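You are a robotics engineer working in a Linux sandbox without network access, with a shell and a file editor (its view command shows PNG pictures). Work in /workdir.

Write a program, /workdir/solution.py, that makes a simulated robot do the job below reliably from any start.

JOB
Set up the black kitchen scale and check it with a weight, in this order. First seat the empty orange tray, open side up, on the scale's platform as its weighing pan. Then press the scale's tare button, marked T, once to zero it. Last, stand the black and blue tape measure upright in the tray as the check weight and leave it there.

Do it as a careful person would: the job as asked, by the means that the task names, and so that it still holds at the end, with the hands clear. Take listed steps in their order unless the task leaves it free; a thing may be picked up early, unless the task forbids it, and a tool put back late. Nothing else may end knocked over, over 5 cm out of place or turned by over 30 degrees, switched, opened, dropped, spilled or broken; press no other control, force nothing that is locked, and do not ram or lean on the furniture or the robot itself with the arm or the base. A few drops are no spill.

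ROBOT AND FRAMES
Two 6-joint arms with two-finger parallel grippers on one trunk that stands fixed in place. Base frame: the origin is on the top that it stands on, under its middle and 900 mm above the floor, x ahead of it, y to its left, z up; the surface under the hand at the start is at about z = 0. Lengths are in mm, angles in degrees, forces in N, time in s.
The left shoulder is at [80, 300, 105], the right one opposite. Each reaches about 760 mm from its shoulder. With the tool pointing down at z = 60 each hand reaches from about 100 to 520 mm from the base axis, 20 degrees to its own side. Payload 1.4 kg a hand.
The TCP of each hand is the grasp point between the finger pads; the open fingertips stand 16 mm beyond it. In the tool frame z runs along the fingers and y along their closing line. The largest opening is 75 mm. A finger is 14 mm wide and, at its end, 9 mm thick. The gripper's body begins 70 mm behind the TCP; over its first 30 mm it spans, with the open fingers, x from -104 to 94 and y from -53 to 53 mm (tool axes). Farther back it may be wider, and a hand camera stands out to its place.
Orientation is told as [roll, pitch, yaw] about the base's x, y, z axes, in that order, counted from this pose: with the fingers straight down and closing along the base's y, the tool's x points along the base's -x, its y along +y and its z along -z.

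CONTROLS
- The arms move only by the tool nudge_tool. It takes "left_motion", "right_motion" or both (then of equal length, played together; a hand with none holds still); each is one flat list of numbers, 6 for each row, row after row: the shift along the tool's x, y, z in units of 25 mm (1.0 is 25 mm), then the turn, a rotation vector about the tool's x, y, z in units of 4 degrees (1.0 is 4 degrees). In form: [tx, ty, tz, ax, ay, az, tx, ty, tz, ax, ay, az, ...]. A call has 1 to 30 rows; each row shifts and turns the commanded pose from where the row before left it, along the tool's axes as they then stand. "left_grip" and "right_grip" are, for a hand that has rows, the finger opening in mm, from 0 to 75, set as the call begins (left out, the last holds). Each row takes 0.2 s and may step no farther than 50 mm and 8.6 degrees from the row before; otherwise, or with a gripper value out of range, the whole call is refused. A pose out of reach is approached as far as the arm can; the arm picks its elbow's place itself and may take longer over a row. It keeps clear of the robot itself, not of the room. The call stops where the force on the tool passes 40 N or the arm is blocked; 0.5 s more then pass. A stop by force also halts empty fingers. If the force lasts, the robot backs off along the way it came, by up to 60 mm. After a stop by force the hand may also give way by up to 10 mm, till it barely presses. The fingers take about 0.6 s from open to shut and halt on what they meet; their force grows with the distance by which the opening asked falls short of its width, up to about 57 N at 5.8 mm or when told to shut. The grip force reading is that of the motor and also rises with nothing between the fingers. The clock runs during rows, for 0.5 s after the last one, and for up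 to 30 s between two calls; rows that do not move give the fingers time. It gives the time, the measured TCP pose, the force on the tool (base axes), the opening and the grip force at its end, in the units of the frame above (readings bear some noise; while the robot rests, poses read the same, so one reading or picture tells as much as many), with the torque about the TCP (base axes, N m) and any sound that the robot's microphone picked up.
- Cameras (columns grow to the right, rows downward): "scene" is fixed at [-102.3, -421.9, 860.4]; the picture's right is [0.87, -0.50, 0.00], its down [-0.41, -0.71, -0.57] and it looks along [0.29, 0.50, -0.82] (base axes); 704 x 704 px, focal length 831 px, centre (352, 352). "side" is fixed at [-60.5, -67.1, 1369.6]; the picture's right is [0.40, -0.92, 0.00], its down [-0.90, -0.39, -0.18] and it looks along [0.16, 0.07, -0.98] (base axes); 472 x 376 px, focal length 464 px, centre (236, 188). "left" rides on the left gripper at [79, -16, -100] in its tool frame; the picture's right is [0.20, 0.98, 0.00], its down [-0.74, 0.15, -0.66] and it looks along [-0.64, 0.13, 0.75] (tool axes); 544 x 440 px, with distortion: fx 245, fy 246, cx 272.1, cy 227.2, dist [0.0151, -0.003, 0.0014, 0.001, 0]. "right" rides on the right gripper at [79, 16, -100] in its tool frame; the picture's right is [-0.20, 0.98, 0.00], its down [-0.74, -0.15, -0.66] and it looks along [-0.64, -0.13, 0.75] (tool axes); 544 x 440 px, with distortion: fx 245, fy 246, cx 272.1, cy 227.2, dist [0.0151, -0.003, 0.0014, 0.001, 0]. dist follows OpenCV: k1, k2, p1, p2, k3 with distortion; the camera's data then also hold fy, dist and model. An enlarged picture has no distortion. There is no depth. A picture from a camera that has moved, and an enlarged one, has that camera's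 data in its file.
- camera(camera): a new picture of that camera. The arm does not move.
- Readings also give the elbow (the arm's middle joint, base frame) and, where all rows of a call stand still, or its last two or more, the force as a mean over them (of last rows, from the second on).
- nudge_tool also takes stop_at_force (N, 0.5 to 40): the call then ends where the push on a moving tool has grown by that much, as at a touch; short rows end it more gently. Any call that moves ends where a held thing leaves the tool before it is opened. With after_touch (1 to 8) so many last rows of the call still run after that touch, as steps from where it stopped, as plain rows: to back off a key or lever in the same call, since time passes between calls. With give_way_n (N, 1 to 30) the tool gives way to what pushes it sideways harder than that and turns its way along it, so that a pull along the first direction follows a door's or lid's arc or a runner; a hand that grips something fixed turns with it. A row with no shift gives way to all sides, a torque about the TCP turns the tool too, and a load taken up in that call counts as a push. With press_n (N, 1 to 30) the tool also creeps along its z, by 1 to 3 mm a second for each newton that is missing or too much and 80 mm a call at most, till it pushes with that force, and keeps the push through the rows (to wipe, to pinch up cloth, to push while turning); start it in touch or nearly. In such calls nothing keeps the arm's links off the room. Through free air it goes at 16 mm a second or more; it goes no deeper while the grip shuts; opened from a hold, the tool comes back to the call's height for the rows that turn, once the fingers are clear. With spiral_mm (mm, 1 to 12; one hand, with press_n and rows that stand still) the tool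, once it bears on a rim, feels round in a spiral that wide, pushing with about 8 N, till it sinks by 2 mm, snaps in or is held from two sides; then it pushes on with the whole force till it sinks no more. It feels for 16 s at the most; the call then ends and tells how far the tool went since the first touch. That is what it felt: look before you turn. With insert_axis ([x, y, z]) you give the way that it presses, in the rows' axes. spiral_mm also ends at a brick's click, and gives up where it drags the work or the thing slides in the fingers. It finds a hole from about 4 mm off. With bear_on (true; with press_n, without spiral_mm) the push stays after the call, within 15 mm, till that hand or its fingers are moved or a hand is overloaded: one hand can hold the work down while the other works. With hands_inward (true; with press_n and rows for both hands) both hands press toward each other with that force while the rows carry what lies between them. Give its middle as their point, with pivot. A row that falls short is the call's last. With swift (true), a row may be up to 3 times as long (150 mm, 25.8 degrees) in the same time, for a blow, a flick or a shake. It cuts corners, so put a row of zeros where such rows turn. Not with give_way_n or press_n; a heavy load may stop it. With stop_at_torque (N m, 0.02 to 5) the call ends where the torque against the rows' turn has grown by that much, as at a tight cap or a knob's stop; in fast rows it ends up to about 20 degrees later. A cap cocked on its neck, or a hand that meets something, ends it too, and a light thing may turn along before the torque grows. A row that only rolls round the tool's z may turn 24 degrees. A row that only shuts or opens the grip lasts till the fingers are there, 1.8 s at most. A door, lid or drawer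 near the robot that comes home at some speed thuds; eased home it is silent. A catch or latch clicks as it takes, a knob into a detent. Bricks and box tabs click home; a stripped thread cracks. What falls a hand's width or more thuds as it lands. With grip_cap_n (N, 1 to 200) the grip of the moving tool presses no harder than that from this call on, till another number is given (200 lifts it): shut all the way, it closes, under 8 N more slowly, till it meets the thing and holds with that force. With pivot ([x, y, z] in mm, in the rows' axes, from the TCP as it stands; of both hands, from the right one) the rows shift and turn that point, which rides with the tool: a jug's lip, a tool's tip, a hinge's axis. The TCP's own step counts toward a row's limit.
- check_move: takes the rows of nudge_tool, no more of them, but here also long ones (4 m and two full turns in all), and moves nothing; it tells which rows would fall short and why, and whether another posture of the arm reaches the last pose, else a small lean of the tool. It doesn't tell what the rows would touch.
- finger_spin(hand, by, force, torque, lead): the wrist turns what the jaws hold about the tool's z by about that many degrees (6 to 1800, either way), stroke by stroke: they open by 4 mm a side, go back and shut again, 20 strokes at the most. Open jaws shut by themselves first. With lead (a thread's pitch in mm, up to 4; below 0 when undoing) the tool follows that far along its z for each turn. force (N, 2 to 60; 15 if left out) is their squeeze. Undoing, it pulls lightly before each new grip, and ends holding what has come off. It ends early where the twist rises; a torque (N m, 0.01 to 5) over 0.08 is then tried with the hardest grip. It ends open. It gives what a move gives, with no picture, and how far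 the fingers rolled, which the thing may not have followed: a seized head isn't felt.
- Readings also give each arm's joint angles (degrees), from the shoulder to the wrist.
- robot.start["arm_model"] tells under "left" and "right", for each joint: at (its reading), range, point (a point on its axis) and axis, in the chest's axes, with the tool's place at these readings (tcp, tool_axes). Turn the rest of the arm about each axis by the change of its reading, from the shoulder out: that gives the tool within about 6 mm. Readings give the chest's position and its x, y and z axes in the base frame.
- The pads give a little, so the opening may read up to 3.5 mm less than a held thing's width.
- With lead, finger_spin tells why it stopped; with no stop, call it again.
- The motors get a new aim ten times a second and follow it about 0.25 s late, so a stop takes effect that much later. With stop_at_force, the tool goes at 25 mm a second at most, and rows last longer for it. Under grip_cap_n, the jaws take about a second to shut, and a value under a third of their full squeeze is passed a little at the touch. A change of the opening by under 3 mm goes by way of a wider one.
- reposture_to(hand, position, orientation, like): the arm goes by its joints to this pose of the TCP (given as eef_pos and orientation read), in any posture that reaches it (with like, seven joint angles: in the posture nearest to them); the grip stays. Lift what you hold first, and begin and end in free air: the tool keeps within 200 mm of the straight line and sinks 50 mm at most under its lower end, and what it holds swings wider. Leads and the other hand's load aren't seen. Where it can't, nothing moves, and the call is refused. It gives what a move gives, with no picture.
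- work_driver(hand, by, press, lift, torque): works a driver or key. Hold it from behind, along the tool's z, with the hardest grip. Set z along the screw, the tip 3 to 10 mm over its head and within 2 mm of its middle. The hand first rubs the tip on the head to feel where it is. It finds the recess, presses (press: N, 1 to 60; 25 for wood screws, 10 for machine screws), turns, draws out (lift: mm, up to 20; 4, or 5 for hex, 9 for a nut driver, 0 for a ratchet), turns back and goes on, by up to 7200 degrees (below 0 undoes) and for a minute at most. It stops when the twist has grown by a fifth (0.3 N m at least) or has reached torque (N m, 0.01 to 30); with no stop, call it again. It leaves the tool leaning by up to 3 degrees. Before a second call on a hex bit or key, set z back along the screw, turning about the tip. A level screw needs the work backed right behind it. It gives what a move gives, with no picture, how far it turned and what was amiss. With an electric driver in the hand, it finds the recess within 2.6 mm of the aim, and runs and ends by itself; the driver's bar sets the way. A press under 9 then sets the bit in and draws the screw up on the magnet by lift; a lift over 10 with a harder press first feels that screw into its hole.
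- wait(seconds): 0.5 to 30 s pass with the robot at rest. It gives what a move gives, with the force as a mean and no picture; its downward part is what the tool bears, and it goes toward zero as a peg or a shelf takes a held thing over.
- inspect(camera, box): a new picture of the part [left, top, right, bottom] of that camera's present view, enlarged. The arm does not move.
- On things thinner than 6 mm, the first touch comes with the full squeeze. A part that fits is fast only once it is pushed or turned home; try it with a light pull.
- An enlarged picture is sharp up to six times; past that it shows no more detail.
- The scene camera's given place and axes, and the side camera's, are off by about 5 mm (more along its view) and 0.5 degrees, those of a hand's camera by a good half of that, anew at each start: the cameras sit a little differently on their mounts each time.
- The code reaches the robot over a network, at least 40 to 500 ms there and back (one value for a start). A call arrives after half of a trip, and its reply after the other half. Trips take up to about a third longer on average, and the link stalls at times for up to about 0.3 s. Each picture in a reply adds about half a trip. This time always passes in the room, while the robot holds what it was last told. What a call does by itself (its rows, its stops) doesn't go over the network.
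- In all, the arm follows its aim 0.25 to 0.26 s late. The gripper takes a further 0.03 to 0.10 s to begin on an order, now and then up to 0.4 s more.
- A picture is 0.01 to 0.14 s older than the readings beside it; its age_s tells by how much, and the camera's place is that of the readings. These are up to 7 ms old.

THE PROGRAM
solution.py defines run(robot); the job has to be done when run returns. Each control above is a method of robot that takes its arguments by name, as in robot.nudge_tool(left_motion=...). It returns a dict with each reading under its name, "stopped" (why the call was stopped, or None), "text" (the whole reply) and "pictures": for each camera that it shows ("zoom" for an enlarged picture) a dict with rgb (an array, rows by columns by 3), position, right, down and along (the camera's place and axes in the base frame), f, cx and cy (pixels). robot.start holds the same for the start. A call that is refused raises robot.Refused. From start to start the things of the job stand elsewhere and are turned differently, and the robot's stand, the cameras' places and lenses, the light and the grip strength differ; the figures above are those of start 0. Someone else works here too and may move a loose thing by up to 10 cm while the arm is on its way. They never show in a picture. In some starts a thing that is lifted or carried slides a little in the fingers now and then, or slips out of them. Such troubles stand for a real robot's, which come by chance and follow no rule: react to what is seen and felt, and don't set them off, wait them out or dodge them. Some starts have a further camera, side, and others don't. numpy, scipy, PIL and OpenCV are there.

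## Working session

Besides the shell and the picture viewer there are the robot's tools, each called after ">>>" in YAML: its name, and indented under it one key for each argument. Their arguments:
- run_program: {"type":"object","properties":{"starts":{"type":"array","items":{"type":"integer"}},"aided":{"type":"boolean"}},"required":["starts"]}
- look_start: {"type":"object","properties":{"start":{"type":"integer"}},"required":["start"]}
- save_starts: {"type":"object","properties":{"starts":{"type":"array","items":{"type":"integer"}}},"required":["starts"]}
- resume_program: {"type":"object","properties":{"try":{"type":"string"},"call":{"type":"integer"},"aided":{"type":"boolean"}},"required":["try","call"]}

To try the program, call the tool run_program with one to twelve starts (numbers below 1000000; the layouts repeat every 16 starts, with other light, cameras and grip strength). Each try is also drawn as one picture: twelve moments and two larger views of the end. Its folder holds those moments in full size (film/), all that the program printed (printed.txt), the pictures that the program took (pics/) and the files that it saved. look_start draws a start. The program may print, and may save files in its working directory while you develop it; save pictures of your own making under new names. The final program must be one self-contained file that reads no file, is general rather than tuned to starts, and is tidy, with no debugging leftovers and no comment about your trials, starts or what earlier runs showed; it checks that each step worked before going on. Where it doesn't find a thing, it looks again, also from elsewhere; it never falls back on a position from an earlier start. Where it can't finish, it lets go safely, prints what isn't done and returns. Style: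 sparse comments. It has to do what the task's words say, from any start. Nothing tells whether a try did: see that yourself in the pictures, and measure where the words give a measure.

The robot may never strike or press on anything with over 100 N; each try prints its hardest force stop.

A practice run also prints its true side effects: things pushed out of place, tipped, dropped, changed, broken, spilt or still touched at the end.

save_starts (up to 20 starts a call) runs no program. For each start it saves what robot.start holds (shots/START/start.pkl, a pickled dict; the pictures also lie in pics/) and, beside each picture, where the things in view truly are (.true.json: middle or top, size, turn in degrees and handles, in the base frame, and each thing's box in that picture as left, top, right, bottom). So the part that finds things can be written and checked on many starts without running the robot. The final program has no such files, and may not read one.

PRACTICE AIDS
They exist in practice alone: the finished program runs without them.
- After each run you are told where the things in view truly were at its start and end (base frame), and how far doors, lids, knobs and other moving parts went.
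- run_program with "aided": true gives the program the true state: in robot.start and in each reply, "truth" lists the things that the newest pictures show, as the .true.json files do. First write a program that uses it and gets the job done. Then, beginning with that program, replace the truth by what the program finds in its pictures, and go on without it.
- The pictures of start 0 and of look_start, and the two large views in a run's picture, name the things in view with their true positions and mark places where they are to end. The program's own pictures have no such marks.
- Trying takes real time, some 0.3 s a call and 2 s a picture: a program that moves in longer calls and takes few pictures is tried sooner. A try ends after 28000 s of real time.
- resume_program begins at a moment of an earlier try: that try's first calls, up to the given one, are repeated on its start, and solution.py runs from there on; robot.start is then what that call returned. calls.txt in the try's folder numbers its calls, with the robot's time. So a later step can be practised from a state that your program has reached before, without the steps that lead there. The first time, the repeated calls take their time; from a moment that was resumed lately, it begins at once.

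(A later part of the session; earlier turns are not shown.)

```bash
cd /workdir/dev; cat p3_motion.py p4_cell.py
```

```text
# ---------------------------------------------------------------- the arms

class Setback(Exception):
    """A step went wrong; the job looks again and goes on from what it finds."""


TUCKED = (-12.0, 95.0, 85.0)
CLUTTER = 42.0
ROOMY = 25.0
GUARD = 7.0
MAST_SOLIDS = [(solid, UPRIGHT) for solid in MAST_FOOT]
MOUNT_SOLIDS = [(ARM_MOUNT, shift(*foot(side))) for side in SIDES]
OPEN = 75.0
LEAST_GAP = {TRAY: 1.0, TAPE: 20.0}


class Room:
    """What one arm has to keep clear of."""

    def __init__(self, arm, poses, without=None):
        self.side, self.offsets = arm.side, arm.offsets[:6]
        self.solids = MAST_SOLIDS + [(m.solid, pose) for m, pose in poses.items() if m is not without]
        self.balls = spheres(MAST_POLE + arm.other.pieces(arm.other.parking))
        stops = [poses[m] for m in (TAPE, TRAY, SCALE) if m in poses] + [*arm.cell.vacated.values()] + [arm.origin] * bool(arm.held)
        stops = [place(pose)[:2] for pose in stops]
        self.track = np.vstack([strut(a, b, 30) for a in stops for b in stops]) if stops else np.zeros((1, 2))

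    def margin(self, pieces, solids):
        points, radii = spheres(pieces)
        nearest = (cdist(points, self.balls[0]) - self.balls[1]).min(1)
        for solid, pose in solids:
            nearest = np.minimum(nearest, distance(solid, pose, points))
        return (nearest - radii).min()

    def headroom(self, pieces):
        """Margin over clutter, which is taken to be low near the things of the job and taller away from them."""
        points, radii = spheres(pieces)
        away = cdist(points[:, :2], self.track).min(1) + radii / 2
        return (points[:, 2] - radii - CLUTTER - np.clip(1.3 * (away - 120), 0, 100)).min()

    def clearance(self, q, gap, working=False, load=()):
        """Least margin round the arm; working fingers may go down among the clutter."""
        tool, arm = forward(self.side, q), link_pieces(self.side, q)
        tips, back = finger_pieces(gap), palm_pieces(self.side, gap) + camera_pieces(self.side)
        fingers, body = moved(tool, tips + list(load)), moved(tool, back)
        (hand, thick), (own, wide) = spheres(fingers + body), spheres(arm[:2])
        if hand[:, 2].min() < 3:
            return -math.inf
        folded = (cdist(hand, own) - wide - thick[:, None]).min()
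        # The robot stops the hand short of its body by its own readings; that is a hindrance, but no collision.
        read = moved(forward(self.side, q - self.offsets), tips + back)
        guarded = min(self.margin(read, MAST_SOLIDS) - GUARD, 2.5 * (min(self.margin(read, MOUNT_SOLIDS), folded) - GUARD))
        return min(self.margin(fingers + body + arm[1:], self.solids), self.headroom(body if working else body + fingers) + 10,
                   folded, 3 * np.logaddexp(0, guarded / 3))


class Arm:
    """One arm. Its readings are off by joint offsets, which are learnt from what its camera sees."""

    def __init__(self, cell, side):
        self.cell, self.side = cell, side
        self.offsets = np.zeros(9)
        self.cov = np.diag([1.0, 1, 1, 2, 3, 3, 2.5, 2.5, 2.5]) ** 2
        self.learnt_at = self.joints_read
        self.held, self.hold, self.origin = None, None, None
        self.parking = self.tucked(55.0 * SIDES[side])
        self.mounted(cell.readings['pictures'][side])

    @property
    def other(self):
        return next(arm for arm in self.cell.arms if arm is not self)

    def reading(self, name):
        return self.cell.readings[f'{self.side}_{name}']

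    @property
    def gap(self):
        return self.reading('finger_gap')

    @property
    def joints_read(self):
        a, s = self.reading('joint angles'), SIDES[self.side]
        return np.array([-s * a[0], a[1], a[3], a[4], s * (a[5] - 90), s * a[6]])

    @property
    def joints(self):
        return self.joints_read + self.offsets[:6]

    @property
    def pose(self):
        return forward(self.side, self.joints)

    @property
    def load(self):
        return self.pose @ inv(self.hold)

    def pieces(self, q):
        hand = finger_pieces(self.gap) + palm_pieces(self.side, self.gap) + camera_pieces(self.side)
        return moved(forward(self.side, q), hand) + link_pieces(self.side, q)

    def slack(self, q):
        """How near any joint comes to its limit."""
        return min((q - self.offsets[:6] - JOINT_LOW).min(), (JOINT_HIGH + self.offsets[:6] - q).min())

    def solve(self, T, spare=0.0):
        """Joint angles for a pose, or None if any comes within spare of its limit."""
        q = inverse(self.side, T, 511 - 2.5 * spare)
        return q if q is not None and self.slack(q) > spare else None

    def swing(self, stops):
        """A path that runs evenly through the joints from stop to stop."""
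        path = []
        for a, b in zip(stops, stops[1:]):
            poses = [forward(self.side, q) for q in np.linspace(a, b, 7)]
            steps = 6 * max(max(d / 40, t / 7.5) for d, t in map(apart, poses, poses[1:]))
            path += list(np.linspace(a, b, 2 + int(steps))[1:])
        return path

    def glide(self, start, end, step, via=(), spare=0.0):
        """A path along straight lines that turns the tool the way round that its wrist allows, or None."""
        a, b = inverse(self.side, start, 516), self.solve(end, spare)
        if a is None or b is None:
            return None
        yaw = (b - a)[[0, 5]].sum()
        rest = turn('z', -yaw) @ end
        corners = np.array([place(start), *via, place(end)])
        along = np.r_[0, np.cumsum(np.linalg.norm(np.diff(corners, axis=0), axis=1) + 1e-6)]
        path = []
        for s in np.linspace(0, 1, 2 + int(max(along[-1] / step, max(abs(yaw), apart(start, end)[1]) * 4 / step)))[1:]:
            T = turn('z', s * yaw) @ blend(start, rest, s)
            T[:3, 3] = [np.interp(s * along[-1], along, c) for c in corners.T]
            path.append(self.solve(T, min(spare - 1, 2)))
        return None if any(q is None for q in path) else path

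    def rows(self, path):
        if path is None:
            raise Setback(f'the {self.side} hand cannot get there')
        poses = [forward(self.side, q) for q in [self.joints_read, *np.clip(np.array(path) - self.offsets[:6], JOINT_LOW, JOINT_HIGH)]]
        rows = []
        for a, b in zip(poses, poses[1:]):
            d, t = apart(a, b)
            stops = [blend(a, b, s) for s in np.linspace(0, 1, 2 + int(max(d / 48, t / 8.3)))]
            rows += [np.r_[place(inv(p) @ n) / 25, rotvec(p, n) / 4] for p, n in zip(stops, stops[1:])]
        return rows

    def nudge(self, rows, gap=None, **options):
        if gap is not None:
            options[f'{self.side}_grip'] = float(min(gap, OPEN))
        stopped = self.cell.call('nudge_tool', **{f'{self.side}_motion': [float(v) for v in np.ravel(rows)]}, **options)['stopped']
        if self.held and self.gap < LEAST_GAP[self.held]:
            raise Setback(f'the {self.held.name} slipped out of the fingers')
        return stopped

    def follow(self, path, gap=None, chunk=12, **options):
        if path is None:
            raise Setback(f'the {self.side} hand cannot get there')
        for part in np.array_split(np.array(path), math.ceil(len(path) / chunk)):
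            stopped = self.nudge(self.rows(part)[:30], gap, **options)
            gap = None
            if stopped:
                raise Setback(f'the {self.side} arm was stopped: {stopped}')
        if apart(self.pose, forward(self.side, path[-1]))[0] > 30:
            raise Setback(f'the {self.side} hand fell short')

    def go(self, T, step=20.0, gap=None, **options):
        self.follow(self.glide(self.pose, T, step), gap, **options)

    def settle(self, T, within=2.0):
        for _ in range(2):
            if max(apart(self.pose, T)) > within:
                self.go(T, 10)

    def upward(self, height):
        """The row that moves the tool straight up."""
        return np.r_[self.pose[2, :3] * height / 25, 0, 0, 0]

    def lower(self, T):
        """Go down in short steps to a pose, or until something bears the tool."""
        free = self.reading('contact_force')[2]
        for _ in range(20):
            height, force = place(self.pose)[2] - place(T)[2], self.reading('contact_force')[2]
            if height < 1.5 or force > max(free + 3, 0.5):
                break
            free = min(free, force)
            self.nudge(self.rows(self.glide(self.pose, shift(z=max(height - 5, 0)) @ T, 10))[:27] + [np.zeros(6)] * 3)

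    def withdraw(self):
        """Back off along the fingers, leaning the hand if the wrist needs it."""
        pitch_axis = (inv(self.pose) @ turn('z', self.joints[0]))[:3, 1]
        ends = (self.pose @ shift(z=-back) @ twist(-tilt * pitch_axis) for back in (50, 35, 20) for tilt in (0, 6, 12))
        self.follow(next(filter(None, (self.glide(self.pose, end, 12) for end in ends)), None))

    def grip(self, gap):
        self.nudge(np.zeros((4, 6)), gap)

    @staticmethod
    def tucked(azimuth, roll=0.0):
        return np.array([azimuth, *TUCKED, 0.0, roll])

    def way_out(self, room, q, gap):
        """Small steps of the joints from q toward more room."""
        steps, trail = np.array([(*s, 0, 0) for s in itertools.product((-2, 0, 2), (-2, 0, 2), (-3, 0, 3), (-3, 0, 3))]), [q]
        while room.clearance(trail[-1], gap) < ROOMY and len(trail) < 12:
            trail.append(max(trail[-1] + steps, key=lambda p: room.clearance(p, gap) + 5 * min(self.slack(p) - 2, 0)))
        return trail

    def way(self, room, start, goal, gap):
        """The shortest of a few paths between two sets of joint angles that leaves enough room, or None."""
        out, back = self.way_out(room, start, gap), self.way_out(room, goal, gap)[::-1]
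        a, b = out[-1], back[0]
        middle = (a + b) / 2
        ends, high = (self.tucked(a[0], a[5]), self.tucked(b[0], b[5])), self.tucked(middle[0], middle[5])
        ways = [[], [(middle + high) / 2], [high], [(a + ends[0]) / 2, (b + ends[1]) / 2], ends,
                [ends[0], self.tucked(a[0]), self.tucked(b[0]), ends[1]]]
        paths = [self.swing([a, *way, b]) for way in ways]
        enough = min(ROOMY + 10, room.clearance(a, gap) - 2, room.clearance(b, gap) - 2)
        margins = [min(enough, *(room.clearance(q, gap) for q in path)) for path in paths]
        return out[1:] + paths[int(np.argmax(margins))] + back[1:] if max(margins) >= min(enough, 5) else None

    def route(self, goal, gap=None):
        """A path for the empty hand to the joint angles goal, if need be with a stop in the open, or None."""
        room, wide = Room(self, self.cell.poses), max(self.gap, gap or 0)
        for via in [], [self.tucked(-35.0 * SIDES[self.side])], [self.parking]:
            stops = [self.joints, *via, goal]
            legs = [self.way(room, a, b, wide) for a, b in zip(stops, stops[1:])]
            if all(legs):
                return sum(legs, [])
        return None

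    def travel(self, goal, gap=None):
        if goal is not self.parking:
            self.other.park()
        path = None if goal is None else self.route(goal, gap)
        if path is None:
            raise Setback(f'no free way for the {self.side} arm')
        self.follow(path, gap)

    def park(self):
        """Get out of the way; tells whether that took a move."""
        away = np.abs(self.joints - self.parking).max() > 12
        if away:
            self.travel(self.parking)
        return away

    def mounted(self, picture, tone=None):
        """A view with the camera's place on the tool, whose error is learnt from where it shows the open fingers."""
        view, (roll, pitch, yaw) = View(picture, tone), self.reading('orientation')
        view.mount = inv(shift(*self.reading('eef_pos')) @ turn('z', yaw) @ turn('y', pitch) @ turn('x', roll) @ DOWN) @ view.pose
        def poses(x):
            return UPRIGHT, shift(*self.offsets[6:] + x[6:9]) @ view.mount @ twist(x[9:])
        if tone is None and self.gap > OPEN - 10 and self.cov[6:, 6:].trace() > 0.6:
            found = fit(view, finger_model(self.gap), poses, block_diag(self.cov, 0.1 * np.eye(3)), searches=(7, 5, 3, 2), noise=0.8)
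            note('mount', self.side, found.x[6:], found.length, found.support, found.cov[6:9, 6:9].trace())
            if found.length > 170:
                self.offsets, self.cov = self.offsets + found.x[:9], found.cov[:9, :9]
        return view

    def view(self, box=None, tone=None):
        """A picture of the hand's camera, placed where the camera is believed to be."""
        if box is None:
            picture = self.cell.call('camera', camera=self.side)['pictures'][self.side]
        else:
            picture = self.cell.call('inspect', camera=self.side, box=box)['pictures']['zoom']
        view = self.mounted(picture, tone)
        view.pose = self.camera(view, self.offsets)
        own = self.pieces(self.joints)
        return view.behind(own[:4], 4).behind(own[7:9] + self.other.pieces(self.other.joints) + MAST_POLE, 8)

    def camera(self, view, offsets):
        return forward(self.side, self.joints_read + offsets[:6]) @ shift(*offsets[6:]) @ view.mount

    def measure(self, view, model, pose, spread, start):
        """Fit a thing that is expected at pose, together with the arm's offsets and their scatter."""
        def poses(x):
            return displaced(model, pose, x), self.camera(view, self.offsets + x[6:15]) @ shift(*x[15:18]) @ twist(x[18:])
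        travel = np.abs(self.joints_read - self.learnt_at)
        drift = np.r_[0.15 + 0.015 * travel + 0.006 * travel.max(), 0, 0, 0]
        cov = block_diag(np.diag(spread) ** 2, self.cov + np.diag(drift) ** 2, np.diag([1.2] * 3 + [0.5] * 3) ** 2)
        return fit(view, model, poses, cov, displacement(model, pose, start))

    def learn(self, view, found):
        self.offsets, self.cov, self.learnt_at = self.offsets + found.x[6:15], found.cov[6:15, 6:15], self.joints_read
        view.pose = self.camera(view, self.offsets)

# ---------------------------------------------------------------- finding the things

NEIGHBOURS = (JAR, GLUE_STICK)

# Scatter of a believed pose, along and about the base's axes.
EXACT = 0.5, 0.5, 0.5, 0.3, 0.3, 0.3
CLOSE = 2.5, 2.5, 0.5, 0.4, 0.4, 2
ROUGH = 3.5, 3.5, 0.5, 0.4, 0.4, 1.5
UNKNOWN = 25, 25, 0.5, 0.4, 0.4, 15
ASKEW = 25, 25, 10, 10, 10, 15


class Cell:
    """The robot with its cameras, and what it knows of the bench."""

    def __init__(self, robot):
        self.robot, self.readings = robot, robot.start
        self.arms = [Arm(self, side) for side in SIDES]
        self.cameras = [name for name in ('scene', 'side') if name in robot.start['pictures']]
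        self.aims, self.poses, self.spreads, self.vacated = {}, {}, {}, {}
        self.failed_grips, self.askew, self.dropped = [], set(), set()
        self.pressed, self.clicked, self.tared, self.looked_back = False, False, False, False

    def call(self, control, **arguments):
        try:
            reply = getattr(self.robot, control)(**arguments)
        except self.robot.Refused as refusal:
            raise Setback(f'{control} was refused: {refusal}') from None
        if 'time_s' in reply:
            self.readings = reply
        return reply

    def fixed_view(self, camera, box=None, tone=None):
        """A picture of a fixed camera, whose place is corrected by where it shows the mast."""
        if box is None:
            picture = self.call('camera', camera=camera)['pictures'][camera]
        else:
            picture = self.call('inspect', camera=camera, box=box)['pictures']['zoom']
        view, robot = View(picture, tone), MAST_POLE + [p for arm in self.arms for p in arm.pieces(arm.joints)]
        if box is None and camera not in self.aims:
            clear = view.behind(robot, 4)
            ring = fit_fixed(clear, RING, match(clear, RING, UPRIGHT, 26, [0])[1])
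            note('ring', camera, RING, 0, ring, clear)
            if convincing(RING, ring):
                self.aims[camera] = shift(*-place(ring.pose))
        view.pose = self.aims.get(camera, UPRIGHT) @ view.pose
        return view.behind(robot, 4)

    def among_others(self, view, model):
        others = {SCALE: (TRAY, TAPE, JAR, RING), TRAY: (TAPE, JAR, RING), TAPE: (JAR, RING), RING: (TAPE,)}.get(model, ())
        poses = {RING: UPRIGHT, **self.poses, **{arm.held: arm.load for arm in self.arms if arm.held}}
        return view.behind([p for m in others if m in poses for p in moved(poses[m], body(m))], 3)

    def covers(self, base, spot, margin=0.0):
        if base not in self.poses:
            return False
        x, y, _ = carry(inv(self.poses[base]), (spot[0], spot[1], 0))
        return abs(x) < base.solid.length / 2 + margin and abs(y) < base.solid.width / 2 + margin

    def resting(self, model, spot, stance):
        """The thing in that stance on whatever lies under the spot."""
        bases = {TRAY: {SCALE: SCALE.solid.height}, TAPE: {SCALE: SCALE.solid.height, TRAY: TRAY_FLOOR}}.get(model, {})
        return shift(spot[0], spot[1], sum(top for base, top in bases.items() if self.covers(base, spot))) @ stance

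    def levelled(self, model, pose):
        stance = nearest_stance(model, pose)
        flat = pose @ inv(stance)
        return self.resting(model, place(flat), turn('z', heading(flat)) @ stance)

    def candidates(self, view, model, spots, reach):
        found = [match(view, model, self.resting(model, spot, stance), reach, range(0, model.symmetry, 12))
                 for spot in spots for stance in model.stances]
        return [self.levelled(model, pose) for score, pose in sorted(found, key=lambda f: -f[0])[:3] if score > 0.25]

    def spot(self, camera, view, model):
        """Look for a thing in a fixed camera's picture, and make sure of it in an enlarged one."""
        whole = self.among_others(view, model)
        for pose in self.candidates(whole, model, likely_spots(whole, model, 6), 45):
            box = view.box(carry(pose, model.middle), model.radius + 45)
            if box:
                close = self.among_others(self.fixed_view(camera, box, view.tone), model)
                score, pose = match(close, model, pose, 15, range(0, model.symmetry, 6))
                found = fit_fixed(close, model, pose)
                note('fixed', camera, model, score, found, close)
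                if score > 0.55 and convincing(model, found):
                    self.poses[model], self.spreads[model] = found.pose, ROUGH
                    return True
        return False

    def survey(self, models):
        """Find things with the fixed cameras; gives those that they don't show."""
        missing = list(models)
        for camera in self.cameras:
            if missing:
                view = self.fixed_view(camera)
                missing = [model for model in missing if not self.spot(camera, view, model)]
        return missing

    def accept(self, arm, view, model, found):
        if model not in self.askew and model not in NEIGHBOURS:
            arm.learn(view, found)
        self.poses[model], self.spreads[model] = found.pose, CLOSE

    def track(self, arm, view, model):
        """Measure a thing in a hand's picture near where it was last seen; one that has fallen may rest askew."""
        close, known, spread = self.among_others(view, model), self.poses[model], ASKEW
        if model not in self.askew:
            known, spread = self.levelled(model, known), self.spreads[model]
        start = match(close, model, known, 60, range(-12, 13, 4) if model.symmetry > 1 else [0])[1]
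        found = max((arm.measure(close, model, known, spread, s) for s in (known, start)), key=strength)
        if found.surprise > 25 and model not in self.askew:
            found = arm.measure(close, model, self.levelled(model, found.pose), UNKNOWN, found.pose)
        note('hand', arm.side, model, found.surprise, found, close)
        if convincing(model, found, apart(found.pose, known)[0] < 25) and found.surprise < 25:
            self.accept(arm, view, model, found)
            return True
        return False

    def search(self, arm, view, model, spots, reach):
        """Look for a thing in a hand's picture in any stance, also resting askew on something."""
        close = self.among_others(view, model)
        starts = self.candidates(close, model, spots, reach)
        for spread in [UNKNOWN] * (model not in self.askew) + [ASKEW] * (model in (TRAY, TAPE)):
            fits = [arm.measure(close, model, start, spread, start) for start in starts]
            for found in sorted(fits, key=lambda f: -strength(f)):
                note('search', arm.side, model, found.surprise, found, close)
                if convincing(model, found) and found.surprise < 25:
                    if spread is ASKEW:
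                        self.askew.add(model)
                    self.accept(arm, view, model, found)
                    return True
        return False

    def take_bearing(self, arm, view):
        """Learn the arm's offsets from the mast's ring."""
        close = self.among_others(view, RING)
        found = max((arm.measure(close, RING, UPRIGHT, EXACT, s) for s in (UPRIGHT, match(close, RING, UPRIGHT, 30, [0])[1])), key=strength)
        note('bearing', arm.side, RING, found.surprise, found, close)
        if convincing(RING, found) and found.surprise < 25:
            arm.learn(view, found)

    def look(self, arm, *models):
        view = arm.view()
        if math.hypot(*place(arm.pose)) < 260:
            self.take_bearing(arm, view)
        for model in models:
            if not self.track(arm, view, model) and not self.search(arm, view, model, [place(self.poses[model])], 120):
                del self.poses[model]
                raise Setback(f'the {model.name} is not where it was')
        for neighbour in NEIGHBOURS:
            if neighbour not in self.poses:
                self.search(arm, view, neighbour, [s for s in likely_spots(view, neighbour, 3) if not self.covers(TRAY, s, 25)], 45)
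            elif math.dist(place(self.poses[neighbour]), place(arm.pose)) < 260:
                self.track(arm, view, neighbour)
        return view

    def find(self, *models):
        """Locate whatever is not known: from the fixed cameras, then with the arms out of the way, then from the hands."""
        missing = self.survey(m for m in models if m not in self.poses)
        if missing and any([arm.park() for arm in self.arms]):
            missing = self.survey(missing)
        for azimuth, arm in itertools.product((-10, -60, -95, 55, 110), self.arms):
            lookout = arm.tucked(azimuth * SIDES[arm.side])
            if missing and arm.route(lookout, OPEN):
                arm.travel(lookout, OPEN)
                view = arm.view()
                seen = [model for model in missing if self.search(arm, view, model, likely_spots(view, model), 45)]
                self.spreads.update(dict.fromkeys(seen, UNKNOWN))
                missing = self.survey(model for model in missing if model not in seen)
        if missing:
            raise Setback(f'the {missing[0].name} was not found')
```

```bash
cd /workdir/dev; cat p5_plan.py p6_job.py
```

```text
# ---------------------------------------------------------------- planning

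# A hold is the tool's pose in the thing's frame; the fingers come down at entry and go on to it from there.
Hold = namedtuple('Hold', 'pose entry gap cost')
# A seat is the thing's pose in the frame of base, or on the bench if that is None.
Seat = namedtuple('Seat', 'base pose cost')
Plan = namedtuple('Plan', 'score room arm hold seat')
# A station is a place for an empty hand to look or to press from.
Station = namedtuple('Station', 'score arm joints touch')
CARRY_HEIGHT = 60.0
TIPS = -10, 10, -18, 18


def holds(model, pose):
    if model is TRAY:
        walls = (0, 53, 0), (180, 53, 0), (90, 73.5, 15), (270, 73.5, 15)
        spots = [(turn('z', yaw) @ shift(0, out, 31), 32.0, cost) for yaw, out, cost in walls]
    else:
        spots = [(shift(z=42), 68.0, 0), (shift(z=52), 54.0, 8), (shift(-8, 0, 44), 60.0, 8), (shift(8, 0, 44), 60.0, 8)]
        spots += [(shift(z=32.5) @ turn('x', angle) @ shift(z=9), OPEN, 10) for angle in (-90, 90)]
    ways = [(spot @ pointing(yaw, tilt), 0, gap, cost + 0.1 * abs(tilt))
            for spot, gap, cost in spots for yaw in (0, 180) for tilt in range(-10, 40, 5)]
    if model is TAPE:
        tilts = [(tilt, 38, 15) for tilt in range(-70, 75, 5)] + [(s * tilt, 20, 30) for s in (-1, 1) for tilt in range(85, 135, 10)]
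        shallow = 0.06 if lean(pose) < 45 else 0.12
        ways += [(shift(0, aside, 27) @ pointing(yaw, tilt) @ shift(z=-7), lead, OPEN, cost + shallow * aside ** 2)
                 for aside in (-10, -5, 0, 5, 10) for yaw in (90, 270) for tilt, lead, cost in tilts]
    return [Hold(T, shift(z=lead) @ T if lead else T, gap, cost) for T, lead, gap, cost in ways if lean(pose @ T) > 125]


def seats(model):
    """Where a thing is to end."""
    if model is TRAY:
        return [Seat(SCALE, PLATFORM @ turn('z', yaw), 0 if yaw % 180 else 4) for yaw in range(0, 360, 90)]
    return [Seat(TRAY, shift(z=TRAY_FLOOR) @ turn('z', yaw), 3 * abs(math.sin(math.radians(yaw)))) for yaw in range(0, 360, 15)]


def stopovers(cell, model):
    """Bare places on the bench where a thing can be put down to be gripped anew; one where it has been is the last resort."""
    options = [Seat(None, cell.vacated[model], 70)] if model in cell.vacated else []
    if model is TAPE and TRAY in cell.vacated:
        spot = cell.vacated[TRAY]
        been = any(apart(spot, known[model])[0] < 60 for known in (cell.poses, cell.vacated) if model in known)
        options += [Seat(None, spot @ turn('z', yaw), 70 if been else 30) for yaw in range(0, 360, 30)]
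    return options


def tipped(model, seat, hold, angle):
    """The seat tipped about the fingers' closing line onto an edge, from where the thing settles by itself."""
    pose = displaced(model, seat.pose, np.r_[0, 0, 0, angle * (seat.pose @ hold)[:3, 1]])
    return Seat(seat.base, shift(z=lowest(model, seat.pose) - lowest(model, pose)) @ pose, seat.cost + abs(angle))


def goal(cell, seat):
    return seat.pose if seat.base is None else cell.poses[seat.base] @ seat.pose


def lifted(model, pose):
    """Where a carry begins or ends; the tape measure has to clear the tray's rim as well."""
    return shift(z=CARRY_HEIGHT - (lowest(model, pose) if model is TRAY else 0)) @ pose


def ease(arm, room, T, gap, backs=(90, 70, 50)):
    """Clearance at a working pose and on the way back from it along the fingers, and the pose at the end of that way."""
    q = arm.solve(T, 4)
    for back in backs if q is not None else ():
        hover = T @ shift(z=-back)
        up = arm.solve(hover, 4)
        if up is not None:
            return min(ROOMY, room.clearance(q, gap, True), room.clearance(up, gap, True)) - 0.1 * (backs[0] - back), hover
    return -math.inf, None


def carry_path(arm, model, hold, start, end, spare=0.0):
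    """The lowest way with enough room from one pose of a held thing to another, if possible not over the tare button."""
    room, load = Room(arm, arm.cell.poses, model), moved(inv(hold), outline(model))
    a, b = place(start @ hold), place(end @ hold)
    across = np.cross(b - a, (0, 0, 1)) / max(math.dist(a[:2], b[:2]), 1)
    button = place(arm.cell.poses[SCALE] @ BUTTON)[:2] if SCALE in arm.cell.poses else np.full(2, math.inf)
    best = min(room.clearance(arm.joints, 30, load=load) - 3, 0) if arm.held else 0.0, None
    for aside, up in itertools.product((0, 40, -40, 80, -80, 130, -130, 190, -190), (0, 25, 55)):
        if abs(aside) > 80 and best[0] > 5:
            break
        bend = aside * across + (0, 0, up)
        path = arm.glide(start @ hold, end @ hold, 22, (a + 0.25 * (b - a) + bend, a + 0.75 * (b - a) + bend), spare)
        if path:
            margin = min(ROOMY, *(room.clearance(q, 30, load=load) for q in path[:-1] or path))
            wide = min(math.dist(place(forward(arm.side, q) @ inv(hold))[:2], button) for q in path)
            strain = 1 + 0.2 * max(5 - min(map(arm.slack, path)), 0) + 0.006 * max(60 - wide, 0)
            best = max(best, ((margin - 0.08 * up - 0.03 * abs(aside)) / strain, path), key=lambda b: b[0])
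    return best[1]


def placings(arm, room, model, hold, options, angles):
    """The seats that the hand reaches with this hold, each with its clearance."""
    options = [tipped(model, seat, hold.pose, angle) if angle else seat for seat in options for angle in angles]
    rated = [(ease(arm, room, goal(arm.cell, seat) @ hold.pose, hold.gap, (60, 50))[0], seat) for seat in options]
    return [(put, seat) for put, seat in rated if put > 0]


def room_to_pick(arm, room, pose, hold):
    return min(ease(arm, room, pose @ T, hold.gap)[0] for T in (hold.pose, hold.entry))


def merit(pick, put):
    return min(pick, put) + 0.3 * (pick + put) + 10 * math.log(min(pick, put, 10) / 10)


def plans(cell, model, pose, options, angles):
    """Plans from the best down; the seats of a hold are rated only once it could be the best."""
    rooms, queue = {arm: Room(arm, cell.poses, model) for arm in cell.arms}, []
    for arm, hold in itertools.product(cell.arms, holds(model, pose)):
        pick = room_to_pick(arm, rooms[arm], pose, hold)
        failed = sum(40 / (1 + (math.hypot(*apart(T, pose @ hold.pose)) / 20) ** 2) for by, T in cell.failed_grips if by is arm)
        if pick > 0:
            queue.append(Plan(merit(pick, ROOMY) - hold.cost - failed, pick, arm, hold, None))
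    while queue:
        queue.sort(key=lambda plan: plan.score)
        plan = queue.pop()
        if plan.seat:
            yield plan
        else:
            queue += [plan._replace(score=plan.score - merit(plan.room, ROOMY) + merit(plan.room, put) - seat.cost, seat=seat)
                      for put, seat in placings(plan.arm, rooms[plan.arm], model, plan.hold, options, angles)]


def laid_out(cell):
    """Ways to lay a tape measure that has fallen over on the tray's old place, such that it can be stood up from there."""
    def prospect(pose):
        return next((plan.score for plan in plans(cell, TAPE, pose, seats(TAPE), TIPS)), -math.inf)
    pose = cell.poses[TAPE]
    if lean(pose) < 45 or TRAY not in cell.vacated:
        return []
    spot = shift(*place(cell.vacated[TRAY]))
    if math.dist(carry(pose, TAPE.middle), place(spot)) < 35 and prospect(pose) > -50:
        return []
    options = [spot @ turn('z', yaw) @ nearest_stance(TAPE, pose) for yaw in range(0, 360, 30)]
    return [Seat(None, pose, -30 - score) for pose, score in zip(options, map(prospect, options)) if score > -40]


def choose(cell, model, options):
    """The best arm, hold and seat; a thing is set down tipped only if nothing else can be done."""
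    start = lifted(model, cell.poses[model])
    for angles in (0,), TIPS:
        for plan in itertools.islice(plans(cell, model, cell.poses[model], options, angles), 30):
            if carry_path(plan.arm, model, plan.hold.pose, start, lifted(model, goal(cell, plan.seat)), 6):
                note('plan', plan.arm.side, model, plan.score, plan.room, plan, None)
                return plan
    cell.spreads[model] = UNKNOWN
    raise Setback(f'no way found to move the {model.name}')


def choose_seat(arm, gap, options):
    """The best seat for what the hand holds, as it holds it, and the way there."""
    cell, model = arm.cell, arm.held
    rated = placings(arm, Room(arm, cell.poses, model), model, Hold(arm.hold, arm.hold, gap, 0), options, (0, *TIPS))
    for _, seat in sorted(rated, key=lambda r: r[1].cost - r[0] + 0.1 * apart(arm.load, goal(cell, r[1]))[1])[:8]:
        if carry_path(arm, model, arm.hold, arm.load, lifted(model, goal(cell, seat))):
            note('seat', seat.base, place(seat.pose), heading(seat.pose), lean(seat.pose))
            return seat
    raise Setback(f'no place found to put the {model.name} down')


def best_station(stations, gap):
    """The best station that its arm finds a way to, or None; of stations that are much alike only one is tried."""
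    tried = []
    for station in sorted((s for s in stations if s.score > 0), key=lambda s: -s.score):
        if len(tried) < 8 and not any(s.arm is station.arm and np.abs(s.joints - station.joints).max() < 25 for s in tried):
            if station.arm.route(station.joints, gap):
                return station
            tried.append(station)
    return None


def viewpoint(cell, model, aslant=0):
    """A station for a clear look at a thing; the scale is seen from its front, turned by aslant."""
    middle, stations = shift(*carry(cell.poses[model], model.middle)), []
    for arm in cell.arms:
        room, effort = Room(arm, cell.poses), 0.02 * math.dist(place(arm.pose), place(middle))
        for yaw, tilt in itertools.product(range(-180, 180, 15), range(0, 40, 5)):
            q = arm.solve(middle @ pointing(yaw, tilt) @ shift(0.25 * model.radius, 0, -130), 4)
            if q is not None:
                awry = abs((yaw - aslant - heading(cell.poses[model]) + 180) % 360 - 180) if model is SCALE else abs(q[5])
                stations.append(Station(min(room.clearance(q, OPEN), 40) + 20 - 0.3 * tilt - 0.2 * awry - effort, arm, q, None))
    station = best_station(stations, OPEN)
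    if station is None:
        raise Setback(f'no hand can get a view of the {model.name}')
    return station


def press_station(cell):
    """A station over the tare button, with the tool's pose in the scale's frame when the shut fingertips touch it."""
    stations = []
    for arm in cell.arms:
        room, effort = Room(arm, cell.poses, SCALE), 0.02 * math.dist(place(arm.pose), place(cell.poses[SCALE]))
        for yaw, tilt in itertools.product(range(-180, 180, 15), range(0, 30, 5)):
            touch = BUTTON @ pointing(yaw, tilt) @ shift(-min(tilt, 5), 0, -FINGERTIP)
            q = arm.solve(cell.poses[SCALE] @ touch @ shift(z=-50))
            if q is not None:
                score = ease(arm, room, cell.poses[SCALE] @ touch, 0, (70, 50))[0] + 10 - 0.3 * tilt - 0.12 * abs(yaw) - effort
                stations.append(Station(score, arm, q, touch))
    station = best_station(stations, 0)
    if station is None:
        raise Setback('no hand can get at the tare button')
    return station

# ---------------------------------------------------------------- the job

MOST_STEPS, MOST_REPEATS = 32, 9


def approach(cell, model, options):
    """Bring a hand close over a thing, planning anew whenever it turns out to lie elsewhere."""
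    for _ in range(5):
        plan, planned = choose(cell, model, options), cell.poses[model]
        arm, hold = plan.arm, plan.hold
        near = hold.entry @ shift(z=-(42 if model is TRAY else 50 if hold.entry is hold.pose and lean(planned) < 45 else 35))
        cell.failed_grips.append((arm, planned @ hold.pose))
        arm.travel(arm.solve(ease(arm, Room(arm, cell.poses, model), planned @ hold.entry, hold.gap)[1]), hold.gap)
        for close in (False, True):
            cell.look(arm, model)
            off, angle = apart(planned, cell.poses[model])
            room = room_to_pick(arm, Room(arm, cell.poses, model), cell.poses[model], hold)
            if off > 25 or angle > 10 or room < min(plan.room - 2, 3):
                cell.failed_grips.pop()
                if close:
                    arm.withdraw()
                break
            arm.settle(cell.poses[model] @ near)
        else:
            return plan
    raise Setback(f'the {model.name} does not stay in place')


def pick(cell, model, options):
    plan = approach(cell, model, options)
    arm, hold = plan.arm, plan.hold
    if hold.entry is not hold.pose:
        arm.go(cell.poses[model] @ hold.entry, 6, stop_at_force=16)
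        cell.look(arm, model)
        arm.settle(cell.poses[model] @ hold.entry, 1.0)
    pose, cell.spreads[model] = cell.poses[model], UNKNOWN
    arm.go(pose @ hold.pose, 6, stop_at_force=16)
    if apart(arm.pose, pose @ hold.pose)[0] > 8:
        raise Setback(f'the fingers did not get round the {model.name}')
    arm.grip(0)
    note('gripped', arm.gap, place(inv(pose) @ arm.pose))
    if arm.gap < LEAST_GAP[model]:
        raise Setback(f'the fingers missed the {model.name}')
    cell.failed_grips.pop()
    del cell.poses[model]
    if lean(pose) < 3 and place(pose)[2] < 3:
        cell.vacated[model] = pose
    arm.held, arm.hold, arm.origin = model, inv(pose) @ arm.pose, pose
    arm.go(lifted(model, pose) @ arm.hold, 12)
    return plan


def check_hold(arm, view):
    """Measure how the tray sits in the fingers, where it may have slid or swung about their closing line."""
    def poses(x):
        return arm.pose @ shift(*x[:3]) @ twist(x[3:]) @ inv(arm.hold), view.pose
    starts = [(along, 0, out, 0, angle, 0) for along in (0, -15, 15) for out in (0, 10) for angle in (0, -15, 15)]
    found = max((fit(view, TRAY, poses, np.diag([12.0, 3, 8, 3, 15, 2]) ** 2, start) for start in starts),
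                key=lambda f: strength(f) - 2 * f.surprise)
    note('held', arm.side, TRAY, f'{found.x} gap {arm.gap}', found, view)
    if convincing(TRAY, found, True):
        arm.hold = inv(found.pose) @ arm.pose


def put(cell, arm, gap, options, seat=None):
    """Carry the held thing to a seat, set it down there and let go."""
    model, arrived = arm.held, False
    for _ in range(5):
        view = arm.view() if model is TRAY or arrived and seat.base else None
        if model is TRAY:
            check_hold(arm, view)
        if arrived and seat.base and not cell.track(arm, view, seat.base):
            cell.spreads[seat.base] = UNKNOWN
            raise Setback(f'the {seat.base.name} is not where it was')
        if seat is None or not placings(arm, Room(arm, cell.poses, model), model, Hold(arm.hold, arm.hold, gap, 0), [seat], (0,)):
            seat, arrived = choose_seat(arm, gap, options), False
        above = lifted(model, goal(cell, seat))
        if arrived and max(apart(arm.load, above)) < 25:
            break
        # The wrist sags anew as it tilts, so such a way is corrected more often.
        arm.follow(carry_path(arm, model, arm.hold, arm.load, above), chunk=7 if abs(lean(above) - lean(arm.load)) < 25 else 2)
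        arrived = True
    else:
        raise Setback(f'the {model.name} does not stay in the fingers')
    end = goal(cell, seat) @ arm.hold
    arm.go(shift(z=16) @ end, 10)
    arm.lower(end if model is TRAY else shift(z=-7) @ end)
    note('set down', place(arm.load) - place(goal(cell, seat)), arm.reading('contact_force'))
    release(cell, arm, gap)


def release(cell, arm, gap):
    model = arm.held
    cell.poses[model], cell.spreads[model], arm.held = cell.levelled(model, arm.load), UNKNOWN, None
    arm.grip(gap)
    arm.withdraw()


def move(cell, model, options):
    """Take a thing to one of these seats or, failing that, to a place where it can be gripped anew."""
    cell.dropped.discard(model)
    plan = pick(cell, model, options + stopovers(cell, model))
    put(cell, plan.arm, plan.hold.gap, options + stopovers(cell, model), plan.seat)
    cell.askew.discard(model)


def examine(cell, *models, aslant=0):
    """Go and look at things from close by."""
    _, arm, joints, _ = viewpoint(cell, models[0], aslant)
    if np.abs(joints - arm.joints).max() > 6 or arm.gap < OPEN - 10:
        arm.travel(joints, OPEN)
    return arm, cell.look(arm, *models)


def on_scale(cell):
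    return [model for model in (SCALE, TRAY, TAPE) if model in cell.poses and cell.covers(SCALE, place(cell.poses[model]))]


def press(cell):
    _, arm, joints, touch = press_station(cell)
    arm.travel(joints, 0)
    for _ in range(4):
        cell.look(arm, SCALE, TRAY)
        if not tray_seated(cell, 13):
            cell.spreads[TRAY] = UNKNOWN
            raise Setback('the tray no longer sits on the platform')
        above = shift(z=14) @ cell.poses[SCALE] @ touch
        if apart(arm.pose, above)[0] < 8:
            break
        arm.go(above)
    else:
        raise Setback('the fingers do not come over the tare button')
    arm.settle(above)
    note('above', place(arm.pose) - place(above))
    cell.pressed = True
    arm.nudge([arm.upward(-2.5)] * 11 + [arm.upward(10)] * 3, stop_at_force=8, after_touch=3)
    cell.clicked = 'click' in cell.readings['text']
    note('pressed', cell.clicked, place(arm.pose), [l for l in cell.readings['text'].split('\n') if 'touch' in l])
    arm.withdraw()


def tare(cell):
    """Press the button, and again only if the display shows that the press did not take."""
    if not cell.pressed:
        press(cell)
    shown = []
    for aslant in (0, 30, -30):
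        arm, view = examine(cell, *on_scale(cell), aslant=aslant)
        box = view.box(carry(cell.poses[SCALE], DISPLAY.mean(0)), 50)
        shown.append(box and read_display(arm.view(box, view.tone), cell.poses[SCALE]))
        note('digits', shown)
        if shown[-1] == 1 or shown[-1] and not cell.clicked:
            break
    cell.tared = cell.pressed = 1 in shown or cell.clicked and not any(shown)
    if not cell.tared:
        raise Setback('the scale does not show zero')


def tray_seated(cell, slack=9):
    """Whether the tray sits on the platform; once the scale is zeroed, a somewhat larger offset is left alone."""
    if TRAY not in cell.poses or SCALE not in cell.poses:
        return False
    pose, slack = inv(cell.poses[SCALE] @ PLATFORM) @ cell.poses[TRAY], 15 if cell.pressed else slack
    return math.hypot(*place(pose)) < slack and lean(pose) < 4 and abs((heading(pose) + 45) % 90 - 45) < slack


def tape_standing(cell):
    if TAPE not in cell.poses or TRAY not in cell.poses:
        return False
    pose = inv(cell.poses[TRAY]) @ cell.poses[TAPE]
    x, y, _ = np.abs(carry(pose, outline(TAPE)[0].points)).max(0)
    return lean(pose) < 10 and x < TRAY.solid.length / 2 + 3 and y < TRAY.solid.width / 2 + 3


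def undone(cell):
    steps = (('the tray is not seated on the platform', tray_seated(cell)), ('the scale is not zeroed', cell.tared),
             ('the tape measure does not stand in the tray', tape_standing(cell)))
    return [text for text, done in steps if not done]


def free_hands(cell):
    """After a setback, put down what is still held and back the fingers off."""
    for arm in cell.arms:
        if arm.held and arm.gap >= LEAST_GAP[arm.held]:
            put(cell, arm, arm.gap + 25, stopovers(cell, arm.held) + [Seat(None, arm.origin, 50)])
        elif arm.held:
            cell.dropped.add(arm.held)
            cell.askew |= cell.dropped & {TRAY}
            release(cell, arm, OPEN)
        elif place(arm.pose)[2] < 90:
            arm.grip(max(arm.gap, 32))
            arm.withdraw()


def look_back(cell):
    """With the arms out of the way, tell whether the fixed cameras show the work as it was left."""
    for arm in cell.arms:
        arm.park()
    left, cell.looked_back = dict(cell.poses), True
    if cell.survey((TRAY, TAPE)) or any(apart(left[model], cell.poses[model])[0] > 22 for model in (TRAY, TAPE)):
        cell.spreads[TRAY] = cell.spreads[TAPE] = UNKNOWN
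        return False
    cell.poses = left
    return True


def advance(cell):
    """Check what is in doubt and take the next step; tells whether the job is done."""
    cell.find(SCALE, TRAY, *[TAPE] * cell.tared)
    if any(cell.spreads[model] is not CLOSE for model in on_scale(cell)):
        examine(cell, *on_scale(cell))
    for model in (TRAY, TAPE):
        if model in cell.poses and cell.spreads[model] is UNKNOWN:
            examine(cell, model)
    note('state', undone(cell), place(inv(cell.poses[SCALE] @ PLATFORM) @ cell.poses[TRAY]))
    if not tray_seated(cell) or TRAY in cell.dropped:
        if TAPE in cell.poses and cell.covers(TRAY, place(cell.poses[TAPE])):
            move(cell, TAPE, laid_out(cell))
        else:
            # The zero is read again afterwards, unless the tape measure weighs on the scale.
            cell.tared = cell.tared and TAPE in on_scale(cell)
            move(cell, TRAY, seats(TRAY))
    elif not cell.tared:
        tare(cell)
    elif not tape_standing(cell) or TAPE in cell.dropped:
        move(cell, TAPE, seats(TAPE) + laid_out(cell))
    else:
        return cell.looked_back or look_back(cell)
    return False


def finish(cell):
    """Leave nothing in the fingers, and the arms out of the way."""
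    for arm in cell.arms:
        with suppress(Setback):
            if arm.held:
                arm.lower(shift(z=-lowest(arm.held, arm.load)) @ arm.pose)
        with suppress(Setback):
            if arm.held:
                release(cell, arm, arm.gap + 25)
    for arm in cell.arms:
        with suppress(Setback):
            arm.park()


def run(robot):
    cell = Cell(robot)
    with suppress(Setback):
        for arm in cell.arms:
            arm.follow(arm.swing([arm.joints, arm.tucked(arm.joints[0]), arm.parking]), chunk=25)
        cell.survey((JAR, GLUE_STICK, SCALE, TRAY, TAPE))
    upset, setbacks = False, Counter()
    for _ in range(MOST_STEPS):
        try:
            if upset:
                free_hands(cell)
                upset = False
            if advance(cell):
                break
        except Setback as setback:
            note('SETBACK', str(setback))
            print(f'Setback: {setback}.')
            upset = True
            setbacks[str(setback)] += 1
            if max(setbacks.values()) == MOST_REPEATS:
                break
    finish(cell)
    print('Not done: ' + '; '.join(undone(cell)) + '.' if undone(cell) else 'Done.')
```

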